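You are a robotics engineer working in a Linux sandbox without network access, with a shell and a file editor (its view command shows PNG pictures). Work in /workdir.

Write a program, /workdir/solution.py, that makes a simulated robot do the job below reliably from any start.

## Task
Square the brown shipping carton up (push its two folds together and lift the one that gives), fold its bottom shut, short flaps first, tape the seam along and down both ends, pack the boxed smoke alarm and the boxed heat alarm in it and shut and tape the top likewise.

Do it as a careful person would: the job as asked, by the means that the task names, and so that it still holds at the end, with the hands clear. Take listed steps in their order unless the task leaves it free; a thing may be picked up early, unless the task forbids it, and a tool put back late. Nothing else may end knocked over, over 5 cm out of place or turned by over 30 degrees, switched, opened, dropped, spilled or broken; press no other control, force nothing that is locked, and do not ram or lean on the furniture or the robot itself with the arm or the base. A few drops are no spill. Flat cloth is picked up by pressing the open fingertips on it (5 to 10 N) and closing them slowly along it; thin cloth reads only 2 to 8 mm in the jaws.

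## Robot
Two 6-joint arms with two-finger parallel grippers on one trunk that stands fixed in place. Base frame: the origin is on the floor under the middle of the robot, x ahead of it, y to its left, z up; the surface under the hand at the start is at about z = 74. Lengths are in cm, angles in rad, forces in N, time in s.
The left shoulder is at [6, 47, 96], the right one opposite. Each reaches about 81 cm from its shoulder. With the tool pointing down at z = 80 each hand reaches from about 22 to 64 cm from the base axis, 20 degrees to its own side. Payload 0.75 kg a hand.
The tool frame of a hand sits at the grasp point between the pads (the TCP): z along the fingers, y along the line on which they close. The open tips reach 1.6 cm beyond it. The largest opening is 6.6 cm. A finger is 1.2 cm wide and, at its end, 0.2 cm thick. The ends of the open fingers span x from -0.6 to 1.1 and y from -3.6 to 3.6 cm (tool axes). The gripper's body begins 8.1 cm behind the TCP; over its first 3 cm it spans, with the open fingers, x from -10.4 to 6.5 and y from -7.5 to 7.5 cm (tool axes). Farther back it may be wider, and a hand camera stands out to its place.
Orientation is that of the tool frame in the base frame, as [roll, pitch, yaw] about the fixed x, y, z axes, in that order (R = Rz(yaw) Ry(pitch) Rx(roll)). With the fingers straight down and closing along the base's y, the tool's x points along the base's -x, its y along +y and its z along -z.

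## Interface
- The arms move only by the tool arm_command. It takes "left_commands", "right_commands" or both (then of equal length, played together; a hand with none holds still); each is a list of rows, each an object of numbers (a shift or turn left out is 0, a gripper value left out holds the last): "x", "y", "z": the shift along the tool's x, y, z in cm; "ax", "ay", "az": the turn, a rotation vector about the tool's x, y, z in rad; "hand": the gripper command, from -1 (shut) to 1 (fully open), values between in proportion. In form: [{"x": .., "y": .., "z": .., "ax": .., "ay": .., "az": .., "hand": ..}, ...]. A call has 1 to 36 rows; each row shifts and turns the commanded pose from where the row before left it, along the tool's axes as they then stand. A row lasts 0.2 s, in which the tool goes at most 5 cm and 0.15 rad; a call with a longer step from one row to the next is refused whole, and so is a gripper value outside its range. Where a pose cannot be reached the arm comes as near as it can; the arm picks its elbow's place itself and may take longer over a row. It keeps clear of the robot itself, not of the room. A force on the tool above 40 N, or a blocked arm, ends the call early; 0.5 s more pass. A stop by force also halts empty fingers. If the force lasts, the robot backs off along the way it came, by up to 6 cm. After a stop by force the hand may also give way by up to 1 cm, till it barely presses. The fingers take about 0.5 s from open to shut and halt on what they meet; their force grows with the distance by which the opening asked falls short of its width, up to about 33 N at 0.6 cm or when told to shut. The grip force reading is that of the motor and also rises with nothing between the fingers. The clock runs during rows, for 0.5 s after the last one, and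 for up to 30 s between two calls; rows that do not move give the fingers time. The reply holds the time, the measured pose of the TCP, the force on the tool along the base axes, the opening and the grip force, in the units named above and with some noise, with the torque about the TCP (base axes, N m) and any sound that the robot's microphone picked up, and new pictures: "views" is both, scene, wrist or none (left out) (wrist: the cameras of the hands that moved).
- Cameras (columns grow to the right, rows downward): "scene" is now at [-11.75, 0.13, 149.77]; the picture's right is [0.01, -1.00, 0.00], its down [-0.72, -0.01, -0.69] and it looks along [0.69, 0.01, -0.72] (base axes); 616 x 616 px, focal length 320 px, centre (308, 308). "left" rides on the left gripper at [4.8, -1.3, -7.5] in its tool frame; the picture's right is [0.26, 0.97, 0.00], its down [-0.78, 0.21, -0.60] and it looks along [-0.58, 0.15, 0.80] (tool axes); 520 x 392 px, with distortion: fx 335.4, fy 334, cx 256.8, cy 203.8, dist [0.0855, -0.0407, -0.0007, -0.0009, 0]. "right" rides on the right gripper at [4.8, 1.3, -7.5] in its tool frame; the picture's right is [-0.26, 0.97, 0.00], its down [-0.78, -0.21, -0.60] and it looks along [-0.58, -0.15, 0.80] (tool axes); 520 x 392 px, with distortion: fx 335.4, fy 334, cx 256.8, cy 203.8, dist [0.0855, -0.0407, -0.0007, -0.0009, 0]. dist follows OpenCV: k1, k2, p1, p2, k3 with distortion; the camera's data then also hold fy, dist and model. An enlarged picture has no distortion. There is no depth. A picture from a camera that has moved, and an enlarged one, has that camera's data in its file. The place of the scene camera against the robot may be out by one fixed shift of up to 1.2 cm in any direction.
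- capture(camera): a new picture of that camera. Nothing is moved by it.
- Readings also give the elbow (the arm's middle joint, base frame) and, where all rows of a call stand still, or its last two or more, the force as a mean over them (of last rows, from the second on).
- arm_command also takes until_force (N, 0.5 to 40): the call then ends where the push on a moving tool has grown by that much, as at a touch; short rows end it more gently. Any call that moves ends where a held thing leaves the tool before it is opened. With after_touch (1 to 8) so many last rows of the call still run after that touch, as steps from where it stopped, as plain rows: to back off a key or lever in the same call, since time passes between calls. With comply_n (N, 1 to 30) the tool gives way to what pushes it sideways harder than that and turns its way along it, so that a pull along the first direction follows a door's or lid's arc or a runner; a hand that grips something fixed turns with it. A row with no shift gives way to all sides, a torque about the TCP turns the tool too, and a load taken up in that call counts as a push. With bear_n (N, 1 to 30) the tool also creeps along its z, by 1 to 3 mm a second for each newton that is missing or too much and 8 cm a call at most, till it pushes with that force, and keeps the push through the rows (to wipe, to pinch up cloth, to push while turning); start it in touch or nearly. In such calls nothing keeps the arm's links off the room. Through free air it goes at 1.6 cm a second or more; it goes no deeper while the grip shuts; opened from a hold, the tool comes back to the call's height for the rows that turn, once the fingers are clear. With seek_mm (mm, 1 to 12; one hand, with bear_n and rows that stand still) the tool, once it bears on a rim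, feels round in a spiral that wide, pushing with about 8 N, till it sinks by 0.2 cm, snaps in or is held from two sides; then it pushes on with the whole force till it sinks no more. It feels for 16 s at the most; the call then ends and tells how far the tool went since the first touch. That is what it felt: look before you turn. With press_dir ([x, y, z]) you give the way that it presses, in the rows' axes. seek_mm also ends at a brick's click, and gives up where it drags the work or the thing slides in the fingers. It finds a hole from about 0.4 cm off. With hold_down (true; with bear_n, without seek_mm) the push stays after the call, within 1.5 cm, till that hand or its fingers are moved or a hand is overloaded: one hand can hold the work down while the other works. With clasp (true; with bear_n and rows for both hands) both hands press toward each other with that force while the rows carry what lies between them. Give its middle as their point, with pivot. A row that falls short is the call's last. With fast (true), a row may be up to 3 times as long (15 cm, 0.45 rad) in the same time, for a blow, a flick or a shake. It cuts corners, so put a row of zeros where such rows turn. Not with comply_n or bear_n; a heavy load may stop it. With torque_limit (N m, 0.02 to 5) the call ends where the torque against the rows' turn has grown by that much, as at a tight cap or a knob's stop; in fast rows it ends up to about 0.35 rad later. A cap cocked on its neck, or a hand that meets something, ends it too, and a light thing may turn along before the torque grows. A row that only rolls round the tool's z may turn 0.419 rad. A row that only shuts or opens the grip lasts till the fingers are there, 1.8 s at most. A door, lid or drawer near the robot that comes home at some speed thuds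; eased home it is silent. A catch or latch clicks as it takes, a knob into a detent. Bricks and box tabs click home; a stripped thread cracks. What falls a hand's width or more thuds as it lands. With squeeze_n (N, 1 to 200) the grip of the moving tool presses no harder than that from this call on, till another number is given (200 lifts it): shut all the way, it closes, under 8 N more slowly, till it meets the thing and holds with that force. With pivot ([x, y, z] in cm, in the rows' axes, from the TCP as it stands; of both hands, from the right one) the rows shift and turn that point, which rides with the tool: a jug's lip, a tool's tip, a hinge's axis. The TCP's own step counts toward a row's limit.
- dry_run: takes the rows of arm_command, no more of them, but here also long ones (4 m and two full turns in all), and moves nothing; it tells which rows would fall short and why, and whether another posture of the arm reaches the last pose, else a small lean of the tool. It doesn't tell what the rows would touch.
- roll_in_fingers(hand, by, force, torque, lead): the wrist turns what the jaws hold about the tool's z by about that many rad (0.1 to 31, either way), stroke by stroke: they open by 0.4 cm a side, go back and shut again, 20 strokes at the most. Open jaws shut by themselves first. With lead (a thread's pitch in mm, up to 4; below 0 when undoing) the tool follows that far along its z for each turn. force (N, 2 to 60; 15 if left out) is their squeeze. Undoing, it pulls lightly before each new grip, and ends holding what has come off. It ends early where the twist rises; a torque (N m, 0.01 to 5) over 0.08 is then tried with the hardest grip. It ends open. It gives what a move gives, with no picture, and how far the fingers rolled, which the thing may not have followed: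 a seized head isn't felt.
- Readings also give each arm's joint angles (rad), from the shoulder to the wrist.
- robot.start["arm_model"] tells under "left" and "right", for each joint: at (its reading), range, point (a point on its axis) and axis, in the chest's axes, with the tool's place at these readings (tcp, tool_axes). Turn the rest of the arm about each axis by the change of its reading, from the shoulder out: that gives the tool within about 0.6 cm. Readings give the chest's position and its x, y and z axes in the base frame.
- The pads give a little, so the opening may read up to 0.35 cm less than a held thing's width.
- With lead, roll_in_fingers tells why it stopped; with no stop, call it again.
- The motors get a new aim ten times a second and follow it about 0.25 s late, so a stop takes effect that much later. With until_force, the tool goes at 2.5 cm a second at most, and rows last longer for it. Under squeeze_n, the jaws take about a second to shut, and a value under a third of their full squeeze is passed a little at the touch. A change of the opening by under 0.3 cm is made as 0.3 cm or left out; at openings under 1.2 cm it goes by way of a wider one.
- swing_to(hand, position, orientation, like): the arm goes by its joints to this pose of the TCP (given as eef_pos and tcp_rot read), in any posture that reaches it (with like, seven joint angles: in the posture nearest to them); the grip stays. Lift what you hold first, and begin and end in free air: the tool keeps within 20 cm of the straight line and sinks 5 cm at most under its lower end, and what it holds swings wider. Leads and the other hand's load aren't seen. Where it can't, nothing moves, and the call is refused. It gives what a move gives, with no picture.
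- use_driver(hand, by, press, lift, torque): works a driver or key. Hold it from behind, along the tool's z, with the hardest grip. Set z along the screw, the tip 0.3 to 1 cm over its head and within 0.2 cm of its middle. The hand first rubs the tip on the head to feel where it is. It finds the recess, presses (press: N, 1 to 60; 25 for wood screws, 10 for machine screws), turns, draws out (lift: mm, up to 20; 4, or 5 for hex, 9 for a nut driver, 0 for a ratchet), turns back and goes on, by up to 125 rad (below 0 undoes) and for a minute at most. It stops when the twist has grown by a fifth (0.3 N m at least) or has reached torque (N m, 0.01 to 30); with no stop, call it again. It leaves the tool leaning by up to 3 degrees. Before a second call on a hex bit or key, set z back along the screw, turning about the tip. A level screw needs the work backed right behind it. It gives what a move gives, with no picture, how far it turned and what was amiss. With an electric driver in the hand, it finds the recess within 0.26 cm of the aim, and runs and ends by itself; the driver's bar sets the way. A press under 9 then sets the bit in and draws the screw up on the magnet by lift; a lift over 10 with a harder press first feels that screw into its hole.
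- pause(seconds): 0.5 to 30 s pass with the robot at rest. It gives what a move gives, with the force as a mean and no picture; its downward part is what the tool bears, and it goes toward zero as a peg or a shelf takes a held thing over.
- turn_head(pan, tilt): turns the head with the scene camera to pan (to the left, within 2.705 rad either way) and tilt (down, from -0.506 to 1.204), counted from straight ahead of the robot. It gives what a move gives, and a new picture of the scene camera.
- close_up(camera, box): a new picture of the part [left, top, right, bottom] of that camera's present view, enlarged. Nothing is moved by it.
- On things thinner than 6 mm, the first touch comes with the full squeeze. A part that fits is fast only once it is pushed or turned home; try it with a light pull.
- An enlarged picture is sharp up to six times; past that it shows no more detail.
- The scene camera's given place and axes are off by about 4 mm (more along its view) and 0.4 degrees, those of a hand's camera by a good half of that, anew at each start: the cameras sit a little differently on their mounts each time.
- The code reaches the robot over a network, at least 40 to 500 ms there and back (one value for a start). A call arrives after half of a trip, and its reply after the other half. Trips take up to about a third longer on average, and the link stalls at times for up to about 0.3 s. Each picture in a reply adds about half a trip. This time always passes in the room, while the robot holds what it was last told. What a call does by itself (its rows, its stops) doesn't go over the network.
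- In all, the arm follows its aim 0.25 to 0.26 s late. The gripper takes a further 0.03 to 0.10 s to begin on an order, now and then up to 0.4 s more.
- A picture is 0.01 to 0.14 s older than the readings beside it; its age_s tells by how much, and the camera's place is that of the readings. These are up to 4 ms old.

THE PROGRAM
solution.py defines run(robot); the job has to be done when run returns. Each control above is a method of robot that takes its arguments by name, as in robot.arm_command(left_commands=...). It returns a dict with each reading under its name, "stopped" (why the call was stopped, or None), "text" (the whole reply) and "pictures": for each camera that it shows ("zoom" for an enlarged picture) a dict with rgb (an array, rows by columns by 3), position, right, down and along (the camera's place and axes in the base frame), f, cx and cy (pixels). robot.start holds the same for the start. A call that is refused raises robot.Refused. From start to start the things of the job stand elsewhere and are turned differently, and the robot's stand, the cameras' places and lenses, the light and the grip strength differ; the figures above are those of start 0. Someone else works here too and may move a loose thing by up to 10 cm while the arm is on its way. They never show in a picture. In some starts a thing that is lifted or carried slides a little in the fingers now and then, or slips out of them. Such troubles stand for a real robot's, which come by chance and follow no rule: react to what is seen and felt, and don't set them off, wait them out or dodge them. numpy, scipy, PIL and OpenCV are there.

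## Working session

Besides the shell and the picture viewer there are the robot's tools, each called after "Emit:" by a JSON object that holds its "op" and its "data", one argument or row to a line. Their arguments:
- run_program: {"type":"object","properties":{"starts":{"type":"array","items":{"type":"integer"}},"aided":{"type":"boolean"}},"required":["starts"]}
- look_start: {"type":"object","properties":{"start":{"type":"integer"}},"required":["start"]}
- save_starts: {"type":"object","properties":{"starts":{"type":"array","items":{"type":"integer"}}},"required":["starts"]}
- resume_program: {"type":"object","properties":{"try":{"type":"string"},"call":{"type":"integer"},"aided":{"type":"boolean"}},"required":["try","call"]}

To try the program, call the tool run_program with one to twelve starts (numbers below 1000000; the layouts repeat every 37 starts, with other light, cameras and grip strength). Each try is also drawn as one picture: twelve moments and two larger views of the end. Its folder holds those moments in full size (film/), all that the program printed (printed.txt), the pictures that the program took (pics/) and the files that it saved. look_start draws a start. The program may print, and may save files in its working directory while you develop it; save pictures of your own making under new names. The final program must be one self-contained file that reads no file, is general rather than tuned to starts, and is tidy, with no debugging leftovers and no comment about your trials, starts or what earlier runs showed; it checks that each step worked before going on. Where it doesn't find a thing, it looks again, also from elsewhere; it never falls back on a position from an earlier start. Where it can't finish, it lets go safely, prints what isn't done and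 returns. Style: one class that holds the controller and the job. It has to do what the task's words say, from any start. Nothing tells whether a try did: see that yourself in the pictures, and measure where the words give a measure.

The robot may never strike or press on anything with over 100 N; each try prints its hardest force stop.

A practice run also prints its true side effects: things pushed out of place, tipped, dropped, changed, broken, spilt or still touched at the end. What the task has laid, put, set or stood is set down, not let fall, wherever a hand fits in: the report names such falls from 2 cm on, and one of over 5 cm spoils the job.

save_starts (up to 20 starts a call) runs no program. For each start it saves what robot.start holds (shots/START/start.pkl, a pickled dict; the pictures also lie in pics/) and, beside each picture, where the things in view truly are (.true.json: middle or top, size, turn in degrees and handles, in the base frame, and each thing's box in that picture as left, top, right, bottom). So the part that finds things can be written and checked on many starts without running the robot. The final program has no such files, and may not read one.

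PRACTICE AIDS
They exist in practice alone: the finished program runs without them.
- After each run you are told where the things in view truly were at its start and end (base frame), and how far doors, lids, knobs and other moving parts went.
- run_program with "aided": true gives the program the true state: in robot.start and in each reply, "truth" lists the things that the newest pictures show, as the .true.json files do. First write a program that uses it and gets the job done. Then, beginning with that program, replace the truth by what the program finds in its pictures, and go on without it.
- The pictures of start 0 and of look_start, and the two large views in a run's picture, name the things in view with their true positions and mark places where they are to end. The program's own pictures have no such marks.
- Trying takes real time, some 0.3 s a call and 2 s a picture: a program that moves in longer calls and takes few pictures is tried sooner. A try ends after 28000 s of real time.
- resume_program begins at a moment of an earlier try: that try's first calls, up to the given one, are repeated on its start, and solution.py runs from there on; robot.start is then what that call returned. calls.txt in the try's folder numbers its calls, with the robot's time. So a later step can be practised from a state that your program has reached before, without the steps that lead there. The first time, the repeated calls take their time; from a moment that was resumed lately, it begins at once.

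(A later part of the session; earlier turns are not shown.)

Emit:
{"op": "run_program", "data": {
  "starts": [25,26,27,28,29,30,31,32,33,34,35,36],
  "aided": true
}}

```text
start 25: the program ran to its end; ended at 964 s after 502 calls; force stops 0; side effects: ab dustcap was pushed out of place; picture: runs/116_start25/film.png
truly, at the start (base frame, cm): brown shipping carton middle [34.1, -13.3, 74.2], turned -92.0 degrees; boxed smoke alarm middle [30.5, 14.9, 79.2], turned 122.0 degrees; brown shipping carton inside top [28.4, -13.1, 82.8], turned -92.0 degrees; boxed heat alarm middle [49.0, 9.8, 79.2], turned 40.0 degrees; brown shipping carton left wall middle [34.3, -9.8, 74.9], turned to 2.0 degrees (shut 90.0, open 0.0); brown shipping carton front top flap middle [44.8, -13.7, 74.2], turned to 0.0 degrees (shut 90.0, open 0.0); brown shipping carton left top flap middle [44.5, -10.2, 74.9], turned to 0.0 degrees (shut 90.0, open 0.0); brown shipping carton back wall middle [33.5, -30.3, 75.2], turned to 178.0 degrees (shut 90.0, open 0.0); brown shipping carton back top flap middle [44.2, -30.7, 75.2], turned to 0.0 degrees (shut 90.0, open 0.0); brown shipping carton left bottom flap middle [24.0, -9.4, 74.9], turned to 0.0 degrees (shut 90.0, open 0.0); brown shipping carton front bottom flap middle [23.5, -12.9, 74.2], turned to 0.0 degrees (shut 90.0, open 0.0); brown shipping carton back bottom flap middle [22.9, -29.9, 75.2], turned to 0.0 degrees (shut 90.0, open 0.0); carton leaflet middle [75.5, -16.6, 87.3], turned -85.0 degrees; red tape gun middle [42.4, -53.8, 76.9], turned 5.0 degrees
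truly, at the end (base frame, cm): brown shipping carton middle [43.7, -8.5, 80.5], turned -44.0 degrees; boxed smoke alarm middle [41.7, -18.5, 79.9], turned 136.0 degrees; boxed heat alarm middle [33.6, -10.5, 79.9], turned 137.0 degrees; brown shipping carton back top flap middle [34.6, -17.9, 86.8], turned to 90.2 degrees (shut 90.0, open 0.0); brown shipping carton right top flap middle [43.3, -20.2, 86.4], turned to 90.0 degrees (shut 90.0, open 0.0); brown shipping carton back wall middle [31.6, -21.0, 80.5], turned to 90.2 degrees (shut 90.0, open 0.0); brown shipping carton right wall middle [46.4, -23.2, 80.5], turned to 89.8 degrees (shut 90.0, open 0.0); brown shipping carton front top flap middle [40.7, -11.6, 86.8], turned to 90.3 degrees (shut 90.0, open 0.0); brown shipping carton left top flap middle [32.0, -9.2, 86.4], turned to 90.0 degrees (shut 90.0, open 0.0); red tape gun middle [43.8, -53.7, 76.9], turned 4.0 degrees
truly, parts that move: brown shipping carton left wall turns from 90 (shut) to 0 (open) degrees: 2 at the start, 2 to 135 on the way, 89.8 at the end; brown shipping carton front top flap turns from 90 (shut) to 0 (open) degrees: 0 at the start, -7.6 to 90.3 on the way, 90.3 at the end; brown shipping carton left top flap turns from 90 (shut) to 0 (open) degrees: 0 at the start, 0 to 97.9 on the way, 90 at the end; brown shipping carton back wall turns from 90 (shut) to 0 (open) degrees: 178 at the start, 45 to 178 on the way, 90.2 at the end; brown shipping carton back top flap turns from 90 (shut) to 0 (open) degrees: 0 at the start, -6.7 to 90.3 on the way, 90.2 at the end; brown shipping carton left bottom flap turns from 90 (shut) to 0 (open) degrees: 0 at the start, 0 to 102.3 on the way, 89.8 at the end; brown shipping carton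 front bottom flap turns from 90 (shut) to 0 (open) degrees: 0 at the start, -5.3 to 90.3 on the way, 90 at the end; brown shipping carton back bottom flap turns from 90 (shut) to 0 (open) degrees: 0 at the start, -5.1 to 90.3 on the way, 90 at the end
38 retry park_boxes a thing slipped out of the fingers  |  [34.3 -9.8 74.9] [ 33.5 -30.3  75.2] wall 2 B 0 - 0 0 T 0 - 0 0
46 fallen smoke alarm (39.0 18.8 74.0|114) -0.18 0.75  
  HEARD 262 heard: thud
263 retry tape a thing slipped out of the fingers thud | (37.8 -14.5 88.9|50) wall - B - 90 90 90 T - - 1 -
502 end  | (37.7 -14.8 80.5|46) wall - B - - - - T 90 90 90 90

start 26: the program ran to its end; ended at 820 s after 448 calls; force stops 0; side effects: none; picture: runs/116_start26/film.png
truly, at the start (base frame, cm): brown shipping carton middle [43.7, -8.4, 74.2], turned -79.0 degrees; boxed smoke alarm middle [41.7, 24.9, 79.2], turned -30.0 degrees; brown shipping carton inside top [38.1, -9.5, 82.8], turned -79.0 degrees; boxed heat alarm middle [52.4, 12.9, 79.2], turned 33.0 degrees; brown shipping carton left bottom flap middle [33.0, -7.0, 74.9], turned to 0.0 degrees (shut 90.0, open 0.0); brown shipping carton front bottom flap middle [33.3, -10.5, 74.2], turned to 0.0 degrees (shut 90.0, open 0.0); brown shipping carton left wall middle [43.0, -5.0, 74.9], turned to 2.0 degrees (shut 90.0, open 0.0); brown shipping carton back bottom flap middle [36.6, -27.2, 75.2], turned to 0.0 degrees (shut 90.0, open 0.0); brown shipping carton back wall middle [47.0, -25.1, 75.2], turned to 178.0 degrees (shut 90.0, open 0.0); brown shipping carton left top flap middle [53.1, -3.0, 74.9], turned to 0.0 degrees (shut 90.0, open 0.0); brown shipping carton front top flap middle [54.2, -6.4, 74.2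], turned to 0.0 degrees (shut 90.0, open 0.0); brown shipping carton back top flap middle [57.4, -23.0, 75.2], turned to 0.0 degrees (shut 90.0, open 0.0)
truly, at the end (base frame, cm): brown shipping carton middle [43.8, -7.8, 80.5], turned -43.0 degrees; boxed smoke alarm middle [42.3, -18.0, 79.9], turned -43.0 degrees; boxed heat alarm middle [33.8, -10.0, 79.9], turned 138.0 degrees; brown shipping carton back top flap middle [35.0, -17.4, 86.8], turned to 89.9 degrees (shut 90.0, open 0.0); brown shipping carton right top flap middle [43.8, -19.5, 86.4], turned to 89.7 degrees (shut 90.0, open 0.0); brown shipping carton back wall middle [32.1, -20.6, 80.5], turned to 90.1 degrees (shut 90.0, open 0.0); brown shipping carton right wall middle [46.9, -22.4, 80.5], turned to 89.9 degrees (shut 90.0, open 0.0); brown shipping carton front top flap middle [40.9, -11.0, 86.8], turned to 89.9 degrees (shut 90.0, open 0.0); brown shipping carton left top flap middle [32.2, -8.9, 86.4], turned to 89.7 degrees (shut 90.0, open 0.0); red tape gun middle [48.3, -48.5, 76.9], turned 4.0 degrees
truly, parts that move: brown shipping carton left bottom flap turns from 90 (shut) to 0 (open) degrees: 0 at the start, 0 to 100.1 on the way, 89.7 at the end; brown shipping carton front bottom flap turns from 90 (shut) to 0 (open) degrees: 0 at the start, -4.2 to 90.3 on the way, 90 at the end; brown shipping carton left wall turns from 90 (shut) to 0 (open) degrees: 2 at the start, 2 to 134.2 on the way, 89.9 at the end; brown shipping carton back bottom flap turns from 90 (shut) to 0 (open) degrees: 0 at the start, -3.7 to 90.1 on the way, 90 at the end; brown shipping carton back wall turns from 90 (shut) to 0 (open) degrees: 178 at the start, 45.8 to 178 on the way, 90.1 at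 the end; brown shipping carton left top flap turns from 90 (shut) to 0 (open) degrees: 0 at the start, 0 to 97.9 on the way, 89.7 at the end; brown shipping carton front top flap turns from 90 (shut) to 0 (open) degrees: 0 at the start, -8.4 to 90 on the way, 89.9 at the end; brown shipping carton back top flap turns from 90 (shut) to 0 (open) degrees: 0 at the start, -8.7 to 90.3 on the way, 89.9 at the end
448 end  | (38.0 -14.2 80.5|47) wall - B - - - 90 T 90 90 90 90

start 27: the program ran to its end; ended at 882 s after 477 calls; force stops 0; side effects: none; picture: runs/116_start27/film.png
truly, at the start (base frame, cm): boxed smoke alarm middle [35.4, 9.4, 79.2], turned 143.0 degrees; brown shipping carton inside top [30.2, -17.9, 82.8], turned -86.0 degrees; boxed heat alarm middle [50.2, 5.0, 79.2], turned -54.0 degrees; brown shipping carton left wall middle [35.6, -14.0, 74.9], turned to 2.0 degrees (shut 90.0, open 0.0); brown shipping carton back wall middle [37.1, -34.4, 75.2], turned to 178.0 degrees (shut 90.0, open 0.0); brown shipping carton front bottom flap middle [25.3, -18.3, 74.2], turned to 0.0 degrees (shut 90.0, open 0.0); brown shipping carton left bottom flap middle [25.4, -14.7, 74.9], turned to 0.0 degrees (shut 90.0, open 0.0); brown shipping carton back bottom flap middle [26.5, -35.2, 75.2], turned to 0.0 degrees (shut 90.0, open 0.0); brown shipping carton left top flap middle [45.9, -13.3, 74.9], turned to 0.0 degrees (shut 90.0, open 0.0); brown shipping carton front top flap middle [46.5, -16.7, 74.2], turned to 0.0 degrees (shut 90.0, open 0.0); brown shipping carton back top flap middle [47.7, -33.7, 75.2], turned to 0.0 degrees (shut 90.0, open 0.0)
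truly, at the end (base frame, cm): brown shipping carton middle [43.1, -7.3, 80.5], turned -40.0 degrees; brown shipping carton back top flap middle [34.8, -17.3, 86.8], turned to 89.9 degrees (shut 90.0, open 0.0); brown shipping carton right top flap middle [43.6, -19.0, 86.4], turned to 89.7 degrees (shut 90.0, open 0.0); brown shipping carton back wall middle [32.0, -20.7, 80.5], turned to 90.2 degrees (shut 90.0, open 0.0); brown shipping carton front top flap middle [40.4, -10.6, 86.8], turned to 90.0 degrees (shut 90.0, open 0.0); brown shipping carton left top flap middle [31.5, -8.9, 86.4], turned to 89.7 degrees (shut 90.0, open 0.0); brown shipping carton right wall middle [46.9, -21.8, 80.5], turned to 89.8 degrees (shut 90.0, open 0.0)
truly, parts that move: brown shipping carton left wall turns from 90 (shut) to 0 (open) degrees: 2 at the start, 2 to 135 on the way, 89.8 at the end; brown shipping carton back wall turns from 90 (shut) to 0 (open) degrees: 178 at the start, 45 to 178 on the way, 90.2 at the end; brown shipping carton front bottom flap turns from 90 (shut) to 0 (open) degrees: 0 at the start, -4 to 90.3 on the way, 90 at the end; brown shipping carton left bottom flap turns from 90 (shut) to 0 (open) degrees: 0 at the start, 0 to 101.4 on the way, 89.7 at the end; brown shipping carton back bottom flap turns from 90 (shut) to 0 (open) degrees: 0 at the start, -4.7 to 90.2 on the way, 90 at the end; brown shipping carton left top flap turns from 90 (shut) to 0 (open) degrees: 0 at the start, 0 to 97.8 on the way, 89.7 at the end; brown shipping carton front top flap turns from 90 (shut) to 0 (open) degrees: 0 at the start, -9.2 to 90.1 on the way, 90 at the end; brown shipping carton back top flap turns from 90 (shut) to 0 (open) degrees: 0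 at the start, -8.8 to 90.3 on the way, 89.9 at the end
477 end  | (37.5 -14.0 80.5|50) wall - B - - - 90 T 90 90 90 90

start 28: the program ran to its end; ended at 851 s after 457 calls; force stops 0; side effects: none; picture: runs/116_start28/film.png
truly, at the start (base frame, cm): brown shipping carton middle [38.1, -9.1, 74.2], turned -94.0 degrees; boxed smoke alarm middle [32.9, 25.1, 79.2], turned -140.0 degrees; brown shipping carton inside top [32.4, -8.7, 82.8], turned -94.0 degrees; boxed heat alarm middle [43.8, 10.5, 79.2], turned -11.0 degrees; brown shipping carton left wall middle [38.3, -5.6, 74.9], turned to 2.0 degrees (shut 90.0, open 0.0); brown shipping carton left bottom flap middle [28.1, -4.9, 74.9], turned to 0.0 degrees (shut 90.0, open 0.0); brown shipping carton front bottom flap middle [27.5, -8.4, 74.2], turned to 0.0 degrees (shut 90.0, open 0.0); brown shipping carton back wall middle [37.0, -26.1, 75.2], turned to 178.0 degrees (shut 90.0, open 0.0); brown shipping carton left top flap middle [48.6, -6.3, 74.9], turned to 0.0 degrees (shut 90.0, open 0.0); brown shipping carton back bottom flap middle [26.4, -25.3, 75.2], turned to 0.0 degrees (shut 90.0, open 0.0); brown shipping carton front top flap middle [48.7, -9.8, 74.2], turned to 0.0 degrees (shut 90.0, open 0.0); brown shipping carton back top flap middle [47.6, -26.8, 75.2], turned to 0.0 degrees (shut 90.0, open 0.0); carton leaflet middle [70.3, -2.2, 87.3], turned -74.0 degrees
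truly, at the end (base frame, cm): brown shipping carton middle [43.9, -8.1, 80.5], turned -42.0 degrees; boxed smoke alarm middle [42.4, -18.4, 79.9], turned 136.0 degrees; boxed heat alarm middle [34.3, -10.4, 79.9], turned 139.0 degrees; brown shipping carton back top flap middle [35.2, -17.9, 86.8], turned to 90.0 degrees (shut 90.0, open 0.0); brown shipping carton right top flap middle [44.0, -19.9, 86.4], turned to 89.8 degrees (shut 90.0, open 0.0); brown shipping carton back wall middle [32.3, -21.1, 80.5], turned to 90.1 degrees (shut 90.0, open 0.0); red tape gun middle [43.8, -49.0, 76.9], turned 4.0 degrees; brown shipping carton front top flap middle [41.0, -11.4, 86.8], turned to 90.0 degrees (shut 90.0, open 0.0); brown shipping carton right wall middle [47.2, -22.8, 80.5], turned to 89.9 degrees (shut 90.0, open 0.0); brown shipping carton left top flap middle [32.3, -9.4, 86.4], turned to 89.8 degrees (shut 90.0, open 0.0)
truly, parts that move: brown shipping carton left wall turns from 90 (shut) to 0 (open) degrees: 2 at the start, 2 to 135 on the way, 89.9 at the end; brown shipping carton left bottom flap turns from 90 (shut) to 0 (open) degrees: 0 at the start, 0 to 96.4 on the way, 89.7 at the end; brown shipping carton front bottom flap turns from 90 (shut) to 0 (open) degrees: 0 at the start, -5 to 90.3 on the way, 90 at the end; brown shipping carton back wall turns from 90 (shut) to 0 (open) degrees: 178 at the start, 45 to 178 on the way, 90.1 at the end; brown shipping carton left top flap turns from 90 (shut) to 0 (open) degrees: 0 at the start, 0 to 97.8 on the way, 89.8 at the end; brown shipping carton back bottom flap turns from 90 (shut) to 0 (open) degrees: 0 at the start, -4.3 to 90.1 on the way, 90 at the end; brown shipping carton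 front top flap turns from 90 (shut) to 0 (open) degrees: 0 at the start, -9.1 to 90.1 on the way, 90 at the end; brown shipping carton back top flap turns from 90 (shut) to 0 (open) degrees: 0 at the start, -7.4 to 90.3 on the way, 90 at the end
457 end  | (38.1 -14.6 80.5|48) wall - B - - - 90 T 90 90 90 90

start 29: the program ran to its end; ended at 892 s after 506 calls; force stops 0; side effects: none; picture: runs/116_start29/film.png
truly, at the start (base frame, cm): brown shipping carton middle [48.2, -25.0, 74.2], turned -99.0 degrees; boxed smoke alarm middle [38.9, -0.7, 79.2], turned -50.0 degrees; brown shipping carton inside top [42.6, -24.1, 82.8], turned -99.0 degrees; boxed heat alarm middle [51.5, -4.8, 79.2], turned 87.0 degrees; brown shipping carton back wall middle [45.4, -41.8, 75.2], turned to 178.0 degrees (shut 90.0, open 0.0); brown shipping carton back bottom flap middle [34.9, -40.0, 75.2], turned to 0.0 degrees (shut 90.0, open 0.0); brown shipping carton left bottom flap middle [38.7, -19.9, 74.9], turned to 0.0 degrees (shut 90.0, open 0.0); brown shipping carton back top flap middle [55.9, -43.5, 75.2], turned to 0.0 degrees (shut 90.0, open 0.0); brown shipping carton front bottom flap middle [37.7, -23.3, 74.2], turned to 0.0 degrees (shut 90.0, open 0.0); brown shipping carton left wall middle [48.8, -21.5, 74.9], turned to 2.0 degrees (shut 90.0, open 0.0); brown shipping carton front top flap middle [58.7, -26.7, 74.2], turned to 0.0 degrees (shut 90.0, open 0.0); brown shipping carton left top flap middle [58.9, -23.2, 74.9], turned to 0.0 degrees (shut 90.0, open 0.0); red tape gun middle [47.4, -63.8, 76.9], turned 5.0 degrees; carton leaflet middle [78.5, -39.4, 87.3], turned -90.0 degrees
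truly, at the end (base frame, cm): brown shipping carton middle [42.3, -7.7, 80.5], turned -41.0 degrees; boxed smoke alarm middle [40.7, -17.5, 79.9], turned -41.0 degrees; boxed heat alarm middle [32.4, -10.3, 79.9], turned 139.0 degrees; brown shipping carton back top flap middle [33.7, -17.6, 86.8], turned to 90.2 degrees (shut 90.0, open 0.0); brown shipping carton right top flap middle [42.5, -19.5, 86.4], turned to 90.0 degrees (shut 90.0, open 0.0); brown shipping carton back wall middle [30.9, -20.9, 80.5], turned to 90.2 degrees (shut 90.0, open 0.0); brown shipping carton right wall middle [45.7, -22.3, 80.5], turned to 89.8 degrees (shut 90.0, open 0.0); brown shipping carton front top flap middle [39.4, -11.0, 86.8], turned to 90.3 degrees (shut 90.0, open 0.0); brown shipping carton left top flap middle [30.7, -9.1, 86.4], turned to 90.0 degrees (shut 90.0, open 0.0)
truly, parts that move: brown shipping carton back wall turns from 90 (shut) to 0 (open) degrees: 178 at the start, 45 to 178 on the way, 90.2 at the end; brown shipping carton back bottom flap turns from 90 (shut) to 0 (open) degrees: 0 at the start, -5.2 to 90.3 on the way, 90 at the end; brown shipping carton left bottom flap turns from 90 (shut) to 0 (open) degrees: 0 at the start, 0 to 98.8 on the way, 89.7 at the end; brown shipping carton back top flap turns from 90 (shut) to 0 (open) degrees: 0 at the start, -7.7 to 90.3 on the way, 90.2 at the end; brown shipping carton front bottom flap turns from 90 (shut) to 0 (open) degrees: 0 at the start, -3 to 90.3 on the way, 90 at the end; brown shipping carton left wall turns from 90 (shut) to 0 (open) degrees: 2 at the start, 2 to 135 on the way, 89.8 at the end; brown shipping carton front top flap turns from 90 (shut) to 0 (open) degrees: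 0 at the start, -7.2 to 90.3 on the way, 90.3 at the end; brown shipping carton left top flap turns from 90 (shut) to 0 (open) degrees: 0 at the start, 0 to 97.7 on the way, 90 at the end
130 retry square_up the carton did not open  |  [36.7 -0.5 74.9] [ 37.4 -20.9  75.2] wall 2 B 0 - 0 0 T 0 - 0 0
506 end  | (36.6 -14.3 80.5|49) wall - B - - - - T 90 90 90 90

start 30: the program ran to its end; ended at 831 s after 471 calls; force stops 0; side effects: none; picture: runs/116_start30/film.png
truly, at the start (base frame, cm): brown shipping carton middle [37.5, -16.9, 74.2], turned -100.0 degrees; boxed smoke alarm middle [32.8, 5.4, 79.2], turned 35.0 degrees; brown shipping carton inside top [31.9, -15.9, 82.8], turned -100.0 degrees; boxed heat alarm middle [43.5, 8.8, 79.2], turned 91.0 degrees; brown shipping carton back wall middle [34.6, -33.7, 75.2], turned to 178.0 degrees (shut 90.0, open 0.0); brown shipping carton back bottom flap middle [24.1, -31.8, 75.2], turned to 0.0 degrees (shut 90.0, open 0.0); brown shipping carton left wall middle [38.1, -13.5, 74.9], turned to 2.0 degrees (shut 90.0, open 0.0); brown shipping carton front bottom flap middle [27.0, -15.1, 74.2], turned to 0.0 degrees (shut 90.0, open 0.0); brown shipping carton back top flap middle [45.0, -35.5, 75.2], turned to 0.0 degrees (shut 90.0, open 0.0); brown shipping carton left bottom flap middle [28.0, -11.7, 74.9], turned to 0.0 degrees (shut 90.0, open 0.0); brown shipping carton front top flap middle [48.0, -18.8, 74.2], turned to 0.0 degrees (shut 90.0, open 0.0); brown shipping carton left top flap middle [48.2, -15.2, 74.9], turned to 0.0 degrees (shut 90.0, open 0.0); carton leaflet middle [67.8, -17.9, 87.3], turned -94.0 degrees; red tape gun middle [42.4, -58.8, 76.9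], turned 5.0 degrees
truly, at the end (base frame, cm): brown shipping carton middle [44.1, -8.0, 80.5], turned -42.0 degrees; boxed smoke alarm middle [42.8, -18.3, 79.9], turned -42.0 degrees; boxed heat alarm middle [33.9, -10.3, 79.9], turned -43.0 degrees; brown shipping carton back top flap middle [35.3, -17.7, 86.8], turned to 89.8 degrees (shut 90.0, open 0.0); brown shipping carton right top flap middle [44.0, -19.7, 86.4], turned to 89.7 degrees (shut 90.0, open 0.0); brown shipping carton back wall middle [32.4, -20.8, 80.5], turned to 90.1 degrees (shut 90.0, open 0.0); brown shipping carton front top flap middle [41.1, -11.2, 86.9], turned to 88.8 degrees (shut 90.0, open 0.0); brown shipping carton right wall middle [47.2, -22.6, 80.5], turned to 89.9 degrees (shut 90.0, open 0.0); brown shipping carton left top flap middle [32.4, -9.1, 86.4], turned to 89.7 degrees (shut 90.0, open 0.0); red tape gun middle [43.2, -58.8, 76.9], turned 2.0 degrees
truly, parts that move: brown shipping carton back wall turns from 90 (shut) to 0 (open) degrees: 178 at the start, 45 to 178 on the way, 90.1 at the end; brown shipping carton back bottom flap turns from 90 (shut) to 0 (open) degrees: 0 at the start, -6 to 90.3 on the way, 90 at the end; brown shipping carton left wall turns from 90 (shut) to 0 (open) degrees: 2 at the start, 2 to 135 on the way, 89.9 at the end; brown shipping carton front bottom flap turns from 90 (shut) to 0 (open) degrees: 0 at the start, -3.9 to 90.3 on the way, 89.9 at the end; brown shipping carton back top flap turns from 90 (shut) to 0 (open) degrees: 0 at the start, -9.4 to 90.3 on the way, 89.8 at the end; brown shipping carton left bottom flap turns from 90 (shut) to 0 (open) degrees: 0 at the start, 0 to 100.7 on the way, 89.7 at the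 end; brown shipping carton front top flap turns from 90 (shut) to 0 (open) degrees: 0 at the start, -10.3 to 90.1 on the way, 88.8 at the end; brown shipping carton left top flap turns from 90 (shut) to 0 (open) degrees: 0 at the start, 0 to 97.7 on the way, 89.7 at the end
471 end  | (38.2 -14.4 80.5|48) wall - B - - - 90 T 90 90 89 90

start 31: the program ran to its end; ended at 843 s after 444 calls; force stops 0; side effects: none; picture: runs/116_start31/film.png
truly, at the start (base frame, cm): brown shipping carton middle [39.0, -5.5, 74.2], turned -90.0 degrees; boxed smoke alarm middle [32.1, 23.0, 79.2], turned -50.0 degrees; brown shipping carton inside top [33.3, -5.5, 82.8], turned -90.0 degrees; boxed heat alarm middle [49.2, 20.3, 79.2], turned 155.0 degrees; brown shipping carton left wall middle [39.0, -2.0, 74.9], turned to 2.0 degrees (shut 90.0, open 0.0); brown shipping carton left bottom flap middle [28.8, -2.0, 74.9], turned to 0.0 degrees (shut 90.0, open 0.0); brown shipping carton front bottom flap middle [28.4, -5.5, 74.2], turned to 0.0 degrees (shut 90.0, open 0.0); brown shipping carton back wall middle [39.0, -22.5, 75.2], turned to 178.0 degrees (shut 90.0, open 0.0); brown shipping carton back bottom flap middle [28.4, -22.5, 75.2], turned to 0.0 degrees (shut 90.0, open 0.0); brown shipping carton left top flap middle [49.2, -2.0, 74.9], turned to 0.0 degrees (shut 90.0, open 0.0); brown shipping carton front top flap middle [49.6, -5.5, 74.2], turned to 0.0 degrees (shut 90.0, open 0.0); brown shipping carton back top flap middle [49.6, -22.5, 75.2], turned to 0.0 degrees (shut 90.0, open 0.0)
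truly, at the end (base frame, cm): brown shipping carton middle [44.4, -6.7, 80.5], turned -38.0 degrees; boxed smoke alarm middle [43.5, -17.0, 79.9], turned -37.0 degrees; boxed heat alarm middle [34.6, -9.9, 79.9], turned 143.0 degrees; brown shipping carton back top flap middle [36.5, -17.1, 86.8], turned to 89.9 degrees (shut 90.0, open 0.0); brown shipping carton right top flap middle [45.4, -18.4, 86.4], turned to 89.7 degrees (shut 90.0, open 0.0); brown shipping carton back wall middle [33.9, -20.5, 80.5], turned to 90.2 degrees (shut 90.0, open 0.0); red tape gun middle [43.2, -48.2, 76.9], turned 8.0 degrees; brown shipping carton left top flap middle [32.9, -8.8, 86.4], turned to 89.7 degrees (shut 90.0, open 0.0); brown shipping carton front top flap middle [41.8, -10.1, 86.8], turned to 90.0 degrees (shut 90.0, open 0.0); brown shipping carton right wall middle [48.8, -21.1, 80.5], turned to 89.8 degrees (shut 90.0, open 0.0)
truly, parts that move: brown shipping carton left wall turns from 90 (shut) to 0 (open) degrees: 2 at the start, 2 to 134.8 on the way, 89.8 at the end; brown shipping carton left bottom flap turns from 90 (shut) to 0 (open) degrees: 0 at the start, -0.2 to 97.1 on the way, 89.7 at the end; brown shipping carton front bottom flap turns from 90 (shut) to 0 (open) degrees: 0 at the start, -3.1 to 90.3 on the way, 90 at the end; brown shipping carton back wall turns from 90 (shut) to 0 (open) degrees: 178 at the start, 45.2 to 178 on the way, 90.2 at the end; brown shipping carton back bottom flap turns from 90 (shut) to 0 (open) degrees: 0 at the start, -1.9 to 90.1 on the way, 90 at the end; brown shipping carton left top flap turns from 90 (shut) to 0 (open) degrees: 0 at the start, 0 to 97.9 on the way, 89.7 at the end; brown shipping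 carton front top flap turns from 90 (shut) to 0 (open) degrees: 0 at the start, -5.8 to 90 on the way, 90 at the end; brown shipping carton back top flap turns from 90 (shut) to 0 (open) degrees: 0 at the start, -7.6 to 90.3 on the way, 89.9 at the end
444 end  | (39.1 -13.6 80.5|52) wall - B - - - 90 T 90 90 90 90

start 32: the program ran to its end; ended at 1604 s after 779 calls; force stops 1, the hardest at 40 N; side effects: none; picture: runs/116_start32/film.png
truly, at the start (base frame, cm): boxed smoke alarm middle [32.1, 10.6, 79.2], turned -107.0 degrees; brown shipping carton inside top [33.0, -14.2, 82.8], turned -93.0 degrees; boxed heat alarm middle [51.2, 16.9, 79.2], turned 48.0 degrees; brown shipping carton left wall middle [38.8, -11.0, 74.9], turned to 2.0 degrees (shut 90.0, open 0.0); brown shipping carton back wall middle [37.8, -31.4, 75.2], turned to 178.0 degrees (shut 90.0, open 0.0); brown shipping carton front bottom flap middle [28.0, -13.9, 74.2], turned to 0.0 degrees (shut 90.0, open 0.0); brown shipping carton left bottom flap middle [28.6, -10.5, 74.9], turned to 0.0 degrees (shut 90.0, open 0.0); brown shipping carton back bottom flap middle [27.2, -30.9, 75.2], turned to 0.0 degrees (shut 90.0, open 0.0); brown shipping carton front top flap middle [49.3, -15.0, 74.2], turned to 0.0 degrees (shut 90.0, open 0.0); brown shipping carton left top flap middle [49.1, -11.5, 74.9], turned to 0.0 degrees (shut 90.0, open 0.0); brown shipping carton back top flap middle [48.4, -32.0, 75.2], turned to 0.0 degrees (shut 90.0, open 0.0); carton leaflet middle [72.0, -21.6, 87.3], turned -76.0 degrees; red tape gun middle [42.4, -53.8, 76.9], turned 5.0 degrees
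truly, at the end (base frame, cm): brown shipping carton middle [44.7, -8.5, 80.5], turned -41.0 degrees; brown shipping carton back top flap middle [36.1, -18.4, 86.8], turned to 89.6 degrees (shut 90.0, open 0.0); brown shipping carton right top flap middle [44.9, -20.2, 86.4], turned to 89.9 degrees (shut 90.0, open 0.0); brown shipping carton back wall middle [33.3, -21.6, 80.5], turned to 90.2 degrees (shut 90.0, open 0.0); brown shipping carton front top flap middle [41.9, -11.8, 86.8], turned to 90.2 degrees (shut 90.0, open 0.0); brown shipping carton left top flap middle [33.1, -9.9, 86.4], turned to 89.9 degrees (shut 90.0, open 0.0); brown shipping carton right wall middle [48.2, -23.1, 80.5], turned to 89.8 degrees (shut 90.0, open 0.0); red tape gun middle [43.5, -53.7, 76.9], turned 3.0 degrees
truly, parts that move: brown shipping carton left wall turns from 90 (shut) to 0 (open) degrees: 2 at the start, 2 to 135 on the way, 89.8 at the end; brown shipping carton back wall turns from 90 (shut) to 0 (open) degrees: 178 at the start, 45 to 178 on the way, 90.2 at the end; brown shipping carton front bottom flap turns from 90 (shut) to 0 (open) degrees: 0 at the start, -2.2 to 90.3 on the way, 89.8 at the end; brown shipping carton left bottom flap turns from 90 (shut) to 0 (open) degrees: 0 at the start, 0 to 100.6 on the way, 89.7 at the end; brown shipping carton back bottom flap turns from 90 (shut) to 0 (open) degrees: 0 at the start, -6.3 to 90.3 on the way, 90 at the end; brown shipping carton front top flap turns from 90 (shut) to 0 (open) degrees: 0 at the start, -9.8 to 90.3 on the way, 90.2 at the end; brown shipping carton left top flap turns from 90 (shut) to 0 (open) degrees: 0 at the start, 0 to 97.9 on the way, 89.9 at the end; brown shipping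 carton back top flap turns from 90 (shut) to 0 (open) degrees: 0 at the start, -6.6 to 90.3 on the way, 89.6 at the end
  TEXT 301 stopped in row 6 (right hand): the force on the tool passed its limit at 40 N (the readings are from after the
302 retry pack_box stopped in row 6 (right hand): the force on the tool passed its limit at 40 N (the readings are from after the stop); the commanded pose is now the measured one  | (38.5 -4.5 80.5|5) [37.5  7.7 80.5] [29.8 -5.1 80.5] wall 90 B - - - 90 T 0 -0 -5 -1
312 fallen heat alarm (6.7 -3.6 83.3|272) -0.19 0.65  
362 retry pack_box the smoke alarm is not in the carton  | (38.6 -4.3 80.5|5) wall - B - - - - T 0 -0 - -1
373 retry pack_box the right hand missed what it was to take  | (38.6 -4.3 80.5|5) wall - B - - - - T 0 - - -1
383 fallen smoke alarm (5.8 -14.8 83.3|172) 0.23 0.78  
408 retry pack_box the smoke alarm is not in the carton  | (38.6 -4.3 80.5|5) wall - B - - - - T 0 -0 -5 -1
529 retry tape the roller did not get to the end of the seam  | (38.2 -14.2 80.5|49) [29.1 -6.2 80.5] [ 32.6 -20.8  80.5] wall 90 B - - - 90 T 90 90 90 90 gun x -1.0 tilt 93
599 retry tape the roller did not get to the end of the seam  | (38.9 -14.7 80.5|48) [29.8 -6.6 80.5] [ 33.1 -21.2  80.5] wall 90 B - - - 90 T 90 90 90 90 gun x -1.2 tilt 92
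681 retry tape the roller did not get to the end of the seam  | (38.4 -14.5 80.5|49) [29.1 -6.6 80.5] [ 32.7 -21.1  80.5] wall 90 B - - - 90 T 90 90 90 90 gun x -0.3 tilt 92
  TEXT 686 left hand out of reach, approached as far as the arm can: row 9 (row 9: the arm is stretched; short by 0.5 cm 
779 end  | (39.0 -15.1 80.5|49) wall - B - - - 90 T 90 90 90 90

start 33: the program ran to its end; ended at 953 s after 529 calls; force stops 0; side effects: none; picture: runs/116_start33/film.png
truly, at the start (base frame, cm): boxed smoke alarm middle [56.2, 16.9, 79.2], turned 121.0 degrees; brown shipping carton inside top [33.3, -10.5, 82.8], turned -90.0 degrees; boxed heat alarm middle [31.6, 8.6, 79.2], turned -70.0 degrees; brown shipping carton left bottom flap middle [28.8, -7.0, 74.9], turned to 0.0 degrees (shut 90.0, open 0.0); brown shipping carton front bottom flap middle [28.4, -10.5, 74.2], turned to 0.0 degrees (shut 90.0, open 0.0); brown shipping carton left wall middle [39.0, -7.0, 74.9], turned to 2.0 degrees (shut 90.0, open 0.0); brown shipping carton back bottom flap middle [28.4, -27.5, 75.2], turned to 0.0 degrees (shut 90.0, open 0.0); brown shipping carton back wall middle [39.0, -27.5, 75.2], turned to 178.0 degrees (shut 90.0, open 0.0); brown shipping carton left top flap middle [49.2, -7.0, 74.9], turned to 0.0 degrees (shut 90.0, open 0.0); brown shipping carton front top flap middle [49.6, -10.5, 74.2], turned to 0.0 degrees (shut 90.0, open 0.0); brown shipping carton back top flap middle [49.6, -27.5, 75.2], turned to 0.0 degrees (shut 90.0, open 0.0)
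truly, at the end (base frame, cm): brown shipping carton middle [43.9, -6.9, 80.5], turned -33.0 degrees; brown shipping carton back top flap middle [36.7, -17.8, 86.9], turned to 88.6 degrees (shut 90.0, open 0.0); brown shipping carton back wall middle [34.4, -21.4, 80.5], turned to 90.1 degrees (shut 90.0, open 0.0); brown shipping carton right top flap middle [45.7, -18.4, 86.4], turned to 89.6 degrees (shut 90.0, open 0.0); brown shipping carton left top flap middle [32.5, -9.8, 86.4], turned to 89.6 degrees (shut 90.0, open 0.0); brown shipping carton front top flap middle [41.5, -10.5, 86.9], turned to 88.5 degrees (shut 90.0, open 0.0); red tape gun middle [43.9, -53.6, 76.9], turned 2.0 degrees; brown shipping carton right wall middle [49.3, -20.8, 80.5], turned to 89.9 degrees (shut 90.0, open 0.0)
truly, parts that move: brown shipping carton left bottom flap turns from 90 (shut) to 0 (open) degrees: 0 at the start, 0 to 94.2 on the way, 89.7 at the end; brown shipping carton front bottom flap turns from 90 (shut) to 0 (open) degrees: 0 at the start, -3.5 to 90 on the way, 90 at the end; brown shipping carton left wall turns from 90 (shut) to 0 (open) degrees: 2 at the start, 2 to 135 on the way, 89.9 at the end; brown shipping carton back bottom flap turns from 90 (shut) to 0 (open) degrees: 0 at the start, -5.7 to 90 on the way, 90 at the end; brown shipping carton back wall turns from 90 (shut) to 0 (open) degrees: 178 at the start, 45 to 178 on the way, 90.1 at the end; brown shipping carton left top flap turns from 90 (shut) to 0 (open) degrees: 0 at the start, 0 to 95.7 on the way, 89.6 at the end; brown shipping carton front top flap turns from 90 (shut) to 0 (open) degrees: 0 at the start, -10.5 to 88.7 on the way, 88.5 at the end; brown shipping carton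 back top flap turns from 90 (shut) to 0 (open) degrees: 0 at the start, -8.8 to 90.1 on the way, 88.6 at the end
113 retry square_up the carton did not open  |  [35.   0.8 76.3] [ 35.6 -19.5  78.1] wall 12 B 0 0 0 0 T 0 - 0 0
443 retry tape a thing slipped out of the fingers  | (37.6 -14.5 80.5|49) wall 90 B 90 - 90 90 T 90 90 86 87
529 end  | (39.1 -14.1 80.5|57) wall - B - - - 90 T 90 - 88 89

start 34: the program ran to its end; ended at 1025 s after 463 calls; force stops 0; side effects: none; picture: runs/116_start34/film.png
truly, at the start (base frame, cm): brown shipping carton middle [37.2, -23.4, 74.2], turned -71.0 degrees; boxed smoke alarm middle [36.0, 7.2, 79.2], turned 104.0 degrees; brown shipping carton inside top [31.8, -25.2, 82.8], turned -71.0 degrees; boxed heat alarm middle [47.0, 4.3, 79.2], turned -91.0 degrees; brown shipping carton left top flap middle [45.7, -16.7, 74.9], turned to 0.0 degrees (shut 90.0, open 0.0); brown shipping carton left wall middle [36.0, -20.1, 74.9], turned to 2.0 degrees (shut 90.0, open 0.0); brown shipping carton left bottom flap middle [26.3, -23.4, 74.9], turned to 0.0 degrees (shut 90.0, open 0.0); brown shipping carton front bottom flap middle [27.1, -26.9, 74.2], turned to 0.0 degrees (shut 90.0, open 0.0); brown shipping carton front top flap middle [47.2, -19.9, 74.2], turned to 0.0 degrees (shut 90.0, open 0.0); brown shipping carton back bottom flap middle [32.6, -42.9, 75.2], turned to 0.0 degrees (shut 90.0, open 0.0); brown shipping carton back wall middle [42.7, -39.4, 75.2], turned to 178.0 degrees (shut 90.0, open 0.0)
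truly, at the end (base frame, cm): brown shipping carton middle [44.3, -7.8, 80.5], turned -39.0 degrees; boxed smoke alarm middle [43.6, -18.0, 79.9], turned 142.0 degrees; boxed heat alarm middle [34.3, -11.0, 79.9], turned 143.0 degrees; brown shipping carton back top flap middle [36.2, -18.0, 86.8], turned to 90.1 degrees (shut 90.0, open 0.0); brown shipping carton right top flap middle [45.1, -19.5, 86.4], turned to 90.0 degrees (shut 90.0, open 0.0); brown shipping carton back wall middle [33.5, -21.4, 80.5], turned to 90.3 degrees (shut 90.0, open 0.0); brown shipping carton left top flap middle [32.8, -9.7, 86.4], turned to 90.0 degrees (shut 90.0, open 0.0); brown shipping carton front top flap middle [41.6, -11.2, 86.8], turned to 90.2 degrees (shut 90.0, open 0.0); brown shipping carton right wall middle [48.4, -22.2, 80.5], turned to 89.7 degrees (shut 90.0, open 0.0); red tape gun middle [42.9, -63.3, 76.9], turned 6.0 degrees
truly, parts that move: brown shipping carton left top flap turns from 90 (shut) to 0 (open) degrees: 0 at the start, 0 to 97.5 on the way, 90 at the end; brown shipping carton left wall turns from 90 (shut) to 0 (open) degrees: 2 at the start, 2 to 135 on the way, 89.7 at the end; brown shipping carton left bottom flap turns from 90 (shut) to 0 (open) degrees: 0 at the start, 0 to 101.1 on the way, 89.7 at the end; brown shipping carton front bottom flap turns from 90 (shut) to 0 (open) degrees: 0 at the start, -2.3 to 90.2 on the way, 90 at the end; brown shipping carton front top flap turns from 90 (shut) to 0 (open) degrees: 0 at the start, -8.3 to 90.3 on the way, 90.2 at the end; brown shipping carton back bottom flap turns from 90 (shut) to 0 (open) degrees: 0 at the start, -4 to 90.3 on the way, 90 at the end; brown shipping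 carton back wall turns from 90 (shut) to 0 (open) degrees: 178 at the start, 45 to 178 on the way, 90.3 at the end; brown shipping carton back top flap turns from 90 (shut) to 0 (open) degrees: 0 at the start, -7.3 to 90.3 on the way, 90.1 at the end
463 end  | (38.9 -14.6 80.5|52) wall - B - - - 90 T 90 90 90 90

start 35: the program ran to its end; ended at 977 s after 539 calls; force stops 1, the hardest at 41 N; side effects: none; picture: runs/116_start35/film.png
truly, at the start (base frame, cm): brown shipping carton middle [43.2, -9.6, 74.2], turned -118.0 degrees; boxed smoke alarm middle [51.1, 11.1, 79.2], turned 46.0 degrees; brown shipping carton inside top [38.1, -6.9, 82.8], turned -118.0 degrees; boxed heat alarm middle [39.3, 25.1, 79.2], turned -82.0 degrees; brown shipping carton front bottom flap middle [33.7, -4.6, 74.2], turned to 0.0 degrees (shut 90.0, open 0.0); brown shipping carton left bottom flap middle [35.7, -1.7, 74.9], turned to 0.0 degrees (shut 90.0, open 0.0); brown shipping carton left wall middle [44.8, -6.5, 74.9], turned to 2.0 degrees (shut 90.0, open 0.0); brown shipping carton back bottom flap middle [25.8, -19.7, 75.2], turned to 0.0 degrees (shut 90.0, open 0.0); brown shipping carton back wall middle [35.2, -24.6, 75.2], turned to 178.0 degrees (shut 90.0, open 0.0); brown shipping carton left top flap middle [53.9, -11.2, 74.9], turned to 0.0 degrees (shut 90.0, open 0.0); brown shipping carton front top flap middle [52.6, -14.5, 74.2], turned to 0.0 degrees (shut 90.0, open 0.0); brown shipping carton back top flap middle [44.7, -29.6, 75.2], turned to 0.0 degrees (shut 90.0, open 0.0); carton leaflet middle [73.0, -7.0, 87.3], turned -85.0 degrees
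truly, at the end (base frame, cm): brown shipping carton middle [43.8, -8.0, 80.5], turned -43.0 degrees; boxed smoke alarm middle [33.9, -10.0, 79.9], turned 137.0 degrees; boxed heat alarm middle [42.8, -18.3, 79.9], turned 135.0 degrees; brown shipping carton back top flap middle [34.9, -17.6, 86.8], turned to 90.2 degrees (shut 90.0, open 0.0); brown shipping carton right top flap middle [43.6, -19.7, 86.4], turned to 90.0 degrees (shut 90.0, open 0.0); brown shipping carton back wall middle [32.0, -20.8, 80.5], turned to 90.2 degrees (shut 90.0, open 0.0); brown shipping carton front top flap middle [40.8, -11.2, 86.8], turned to 90.2 degrees (shut 90.0, open 0.0); red tape gun middle [43.2, -48.6, 76.9], turned 5.0 degrees; brown shipping carton right wall middle [46.8, -22.7, 80.5], turned to 89.8 degrees (shut 90.0, open 0.0); brown shipping carton left top flap middle [32.1, -9.0, 86.4], turned to 90.0 degrees (shut 90.0, open 0.0)
truly, parts that move: brown shipping carton front bottom flap turns from 90 (shut) to 0 (open) degrees: 0 at the start, -2.5 to 90.3 on the way, 90 at the end; brown shipping carton left bottom flap turns from 90 (shut) to 0 (open) degrees: 0 at the start, 0 to 102 on the way, 89.7 at the end; brown shipping carton left wall turns from 90 (shut) to 0 (open) degrees: 2 at the start, 2 to 135 on the way, 89.8 at the end; brown shipping carton back bottom flap turns from 90 (shut) to 0 (open) degrees: 0 at the start, -4.5 to 90.3 on the way, 90 at the end; brown shipping carton back wall turns from 90 (shut) to 0 (open) degrees: 178 at the start, 45 to 178 on the way, 90.2 at the end; brown shipping carton left top flap turns from 90 (shut) to 0 (open) degrees: 0 at the start, 0 to 98 on the way, 90 at the end; brown shipping carton front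 top flap turns from 90 (shut) to 0 (open) degrees: 0 at the start, -8.4 to 90.3 on the way, 90.2 at the end; brown shipping carton back top flap turns from 90 (shut) to 0 (open) degrees: 0 at the start, -7.1 to 90.3 on the way, 90.2 at the end
130 retry square_up the carton did not open  |  [36.3  0.6 74.9] [ 36.8 -19.9  75.2] wall 2 B 0 - 0 0 T 0 - 0 0
161 retry square_up the carton did not open  |  [36.7  2.1 74.9] [ 37.  -18.4  75.2] wall 2 B 0 - 0 0 T 0 - -0 0
  TEXT 162 stopped in row 2 (left hand): the force on the tool passed its limit at 41 N (the readings are from after the 
539 end  | (37.9 -14.4 80.5|47) wall - B - - - 90 T 90 90 90 90

start 36: the program ran to its end; ended at 1083 s after 564 calls; force stops 2, the hardest at 46 N; side effects: none; picture: runs/116_start36/film.png
truly, at the start (base frame, cm): brown shipping carton middle [41.4, -2.9, 74.2], turned -81.0 degrees; boxed smoke alarm middle [34.7, 19.5, 79.2], turned 150.0 degrees; brown shipping carton inside top [35.7, -3.8, 82.8], turned -81.0 degrees; boxed heat alarm middle [57.3, 16.9, 79.2], turned 160.0 degrees; brown shipping carton left bottom flap middle [30.7, -1.1, 74.9], turned to 0.0 degrees (shut 90.0, open 0.0); brown shipping carton front bottom flap middle [30.9, -4.6, 74.2], turned to 0.0 degrees (shut 90.0, open 0.0); brown shipping carton back bottom flap middle [33.5, -21.4, 75.2], turned to 0.0 degrees (shut 90.0, open 0.0); brown shipping carton left wall middle [40.8, 0.5, 74.9], turned to 2.0 degrees (shut 90.0, open 0.0); brown shipping carton back wall middle [44.0, -19.7, 75.2], turned to 178.0 degrees (shut 90.0, open 0.0); brown shipping carton left top flap middle [50.9, 2.1, 74.9], turned to 0.0 degrees (shut 90.0, open 0.0); brown shipping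 carton front top flap middle [51.9, -1.3, 74.2], turned to 0.0 degrees (shut 90.0, open 0.0); brown shipping carton back top flap middle [54.5, -18.1, 75.2], turned to 0.0 degrees (shut 90.0, open 0.0)
truly, at the end (base frame, cm): brown shipping carton middle [43.8, -8.2, 80.5], turned -44.0 degrees; brown shipping carton back top flap middle [34.9, -17.6, 86.8], turned to 90.0 degrees (shut 90.0, open 0.0); brown shipping carton right top flap middle [43.5, -19.9, 86.4], turned to 90.0 degrees (shut 90.0, open 0.0); brown shipping carton back wall middle [31.9, -20.8, 80.5], turned to 90.2 degrees (shut 90.0, open 0.0); brown shipping carton right wall middle [46.7, -22.9, 80.5], turned to 89.8 degrees (shut 90.0, open 0.0); brown shipping carton front top flap middle [40.9, -11.3, 86.8], turned to 90.3 degrees (shut 90.0, open 0.0); brown shipping carton left top flap middle [32.2, -9.0, 86.4], turned to 90.0 degrees (shut 90.0, open 0.0); red tape gun middle [48.0, -53.7, 76.9], turned 6.0 degrees
truly, parts that move: brown shipping carton left bottom flap turns from 90 (shut) to 0 (open) degrees: 0 at the start, 0 to 102.3 on the way, 89.7 at the end; brown shipping carton front bottom flap turns from 90 (shut) to 0 (open) degrees: 0 at the start, -3.5 to 90.1 on the way, 90 at the end; brown shipping carton back bottom flap turns from 90 (shut) to 0 (open) degrees: 0 at the start, -2.7 to 90.3 on the way, 90 at the end; brown shipping carton left wall turns from 90 (shut) to 0 (open) degrees: 2 at the start, 2 to 135 on the way, 89.8 at the end; brown shipping carton back wall turns from 90 (shut) to 0 (open) degrees: 178 at the start, 45 to 178 on the way, 90.2 at the end; brown shipping carton left top flap turns from 90 (shut) to 0 (open) degrees: 0 at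 the start, 0 to 98 on the way, 90 at the end; brown shipping carton front top flap turns from 90 (shut) to 0 (open) degrees: 0 at the start, -6.5 to 90.3 on the way, 90.3 at the end; brown shipping carton back top flap turns from 90 (shut) to 0 (open) degrees: 0 at the start, -6 to 90.3 on the way, 90 at the end
  TEXT 337 stopped in row 1 (right hand): the force on the tool passed its limit at 46 N (the readings are from after the
338 retry pack_box stopped in row 1 (right hand): the force on the tool passed its limit at 46 N (the readings are from after the stop); the commanded pose is now the measured one  | (38.5 -4.7 80.5|-1) wall 90 B 90 - 90 90 T 0 -13 -1 -1
  TEXT 389 stopped in row 3 (right hand): the force on the tool passed its limit at 44 N (the readings are from after the
390 retry pack_box stopped in row 3 (right hand): the force on the tool passed its limit at 44 N (the readings are from after the stop); the commanded pose is now the measured one  | (34.3 -4.8 80.5|1) wall 90 B 90 90 90 90 T 0 -1 -1 -1
564 end  | (37.8 -14.5 80.5|46) wall - B - - - 90 T 90 90 90 90
```

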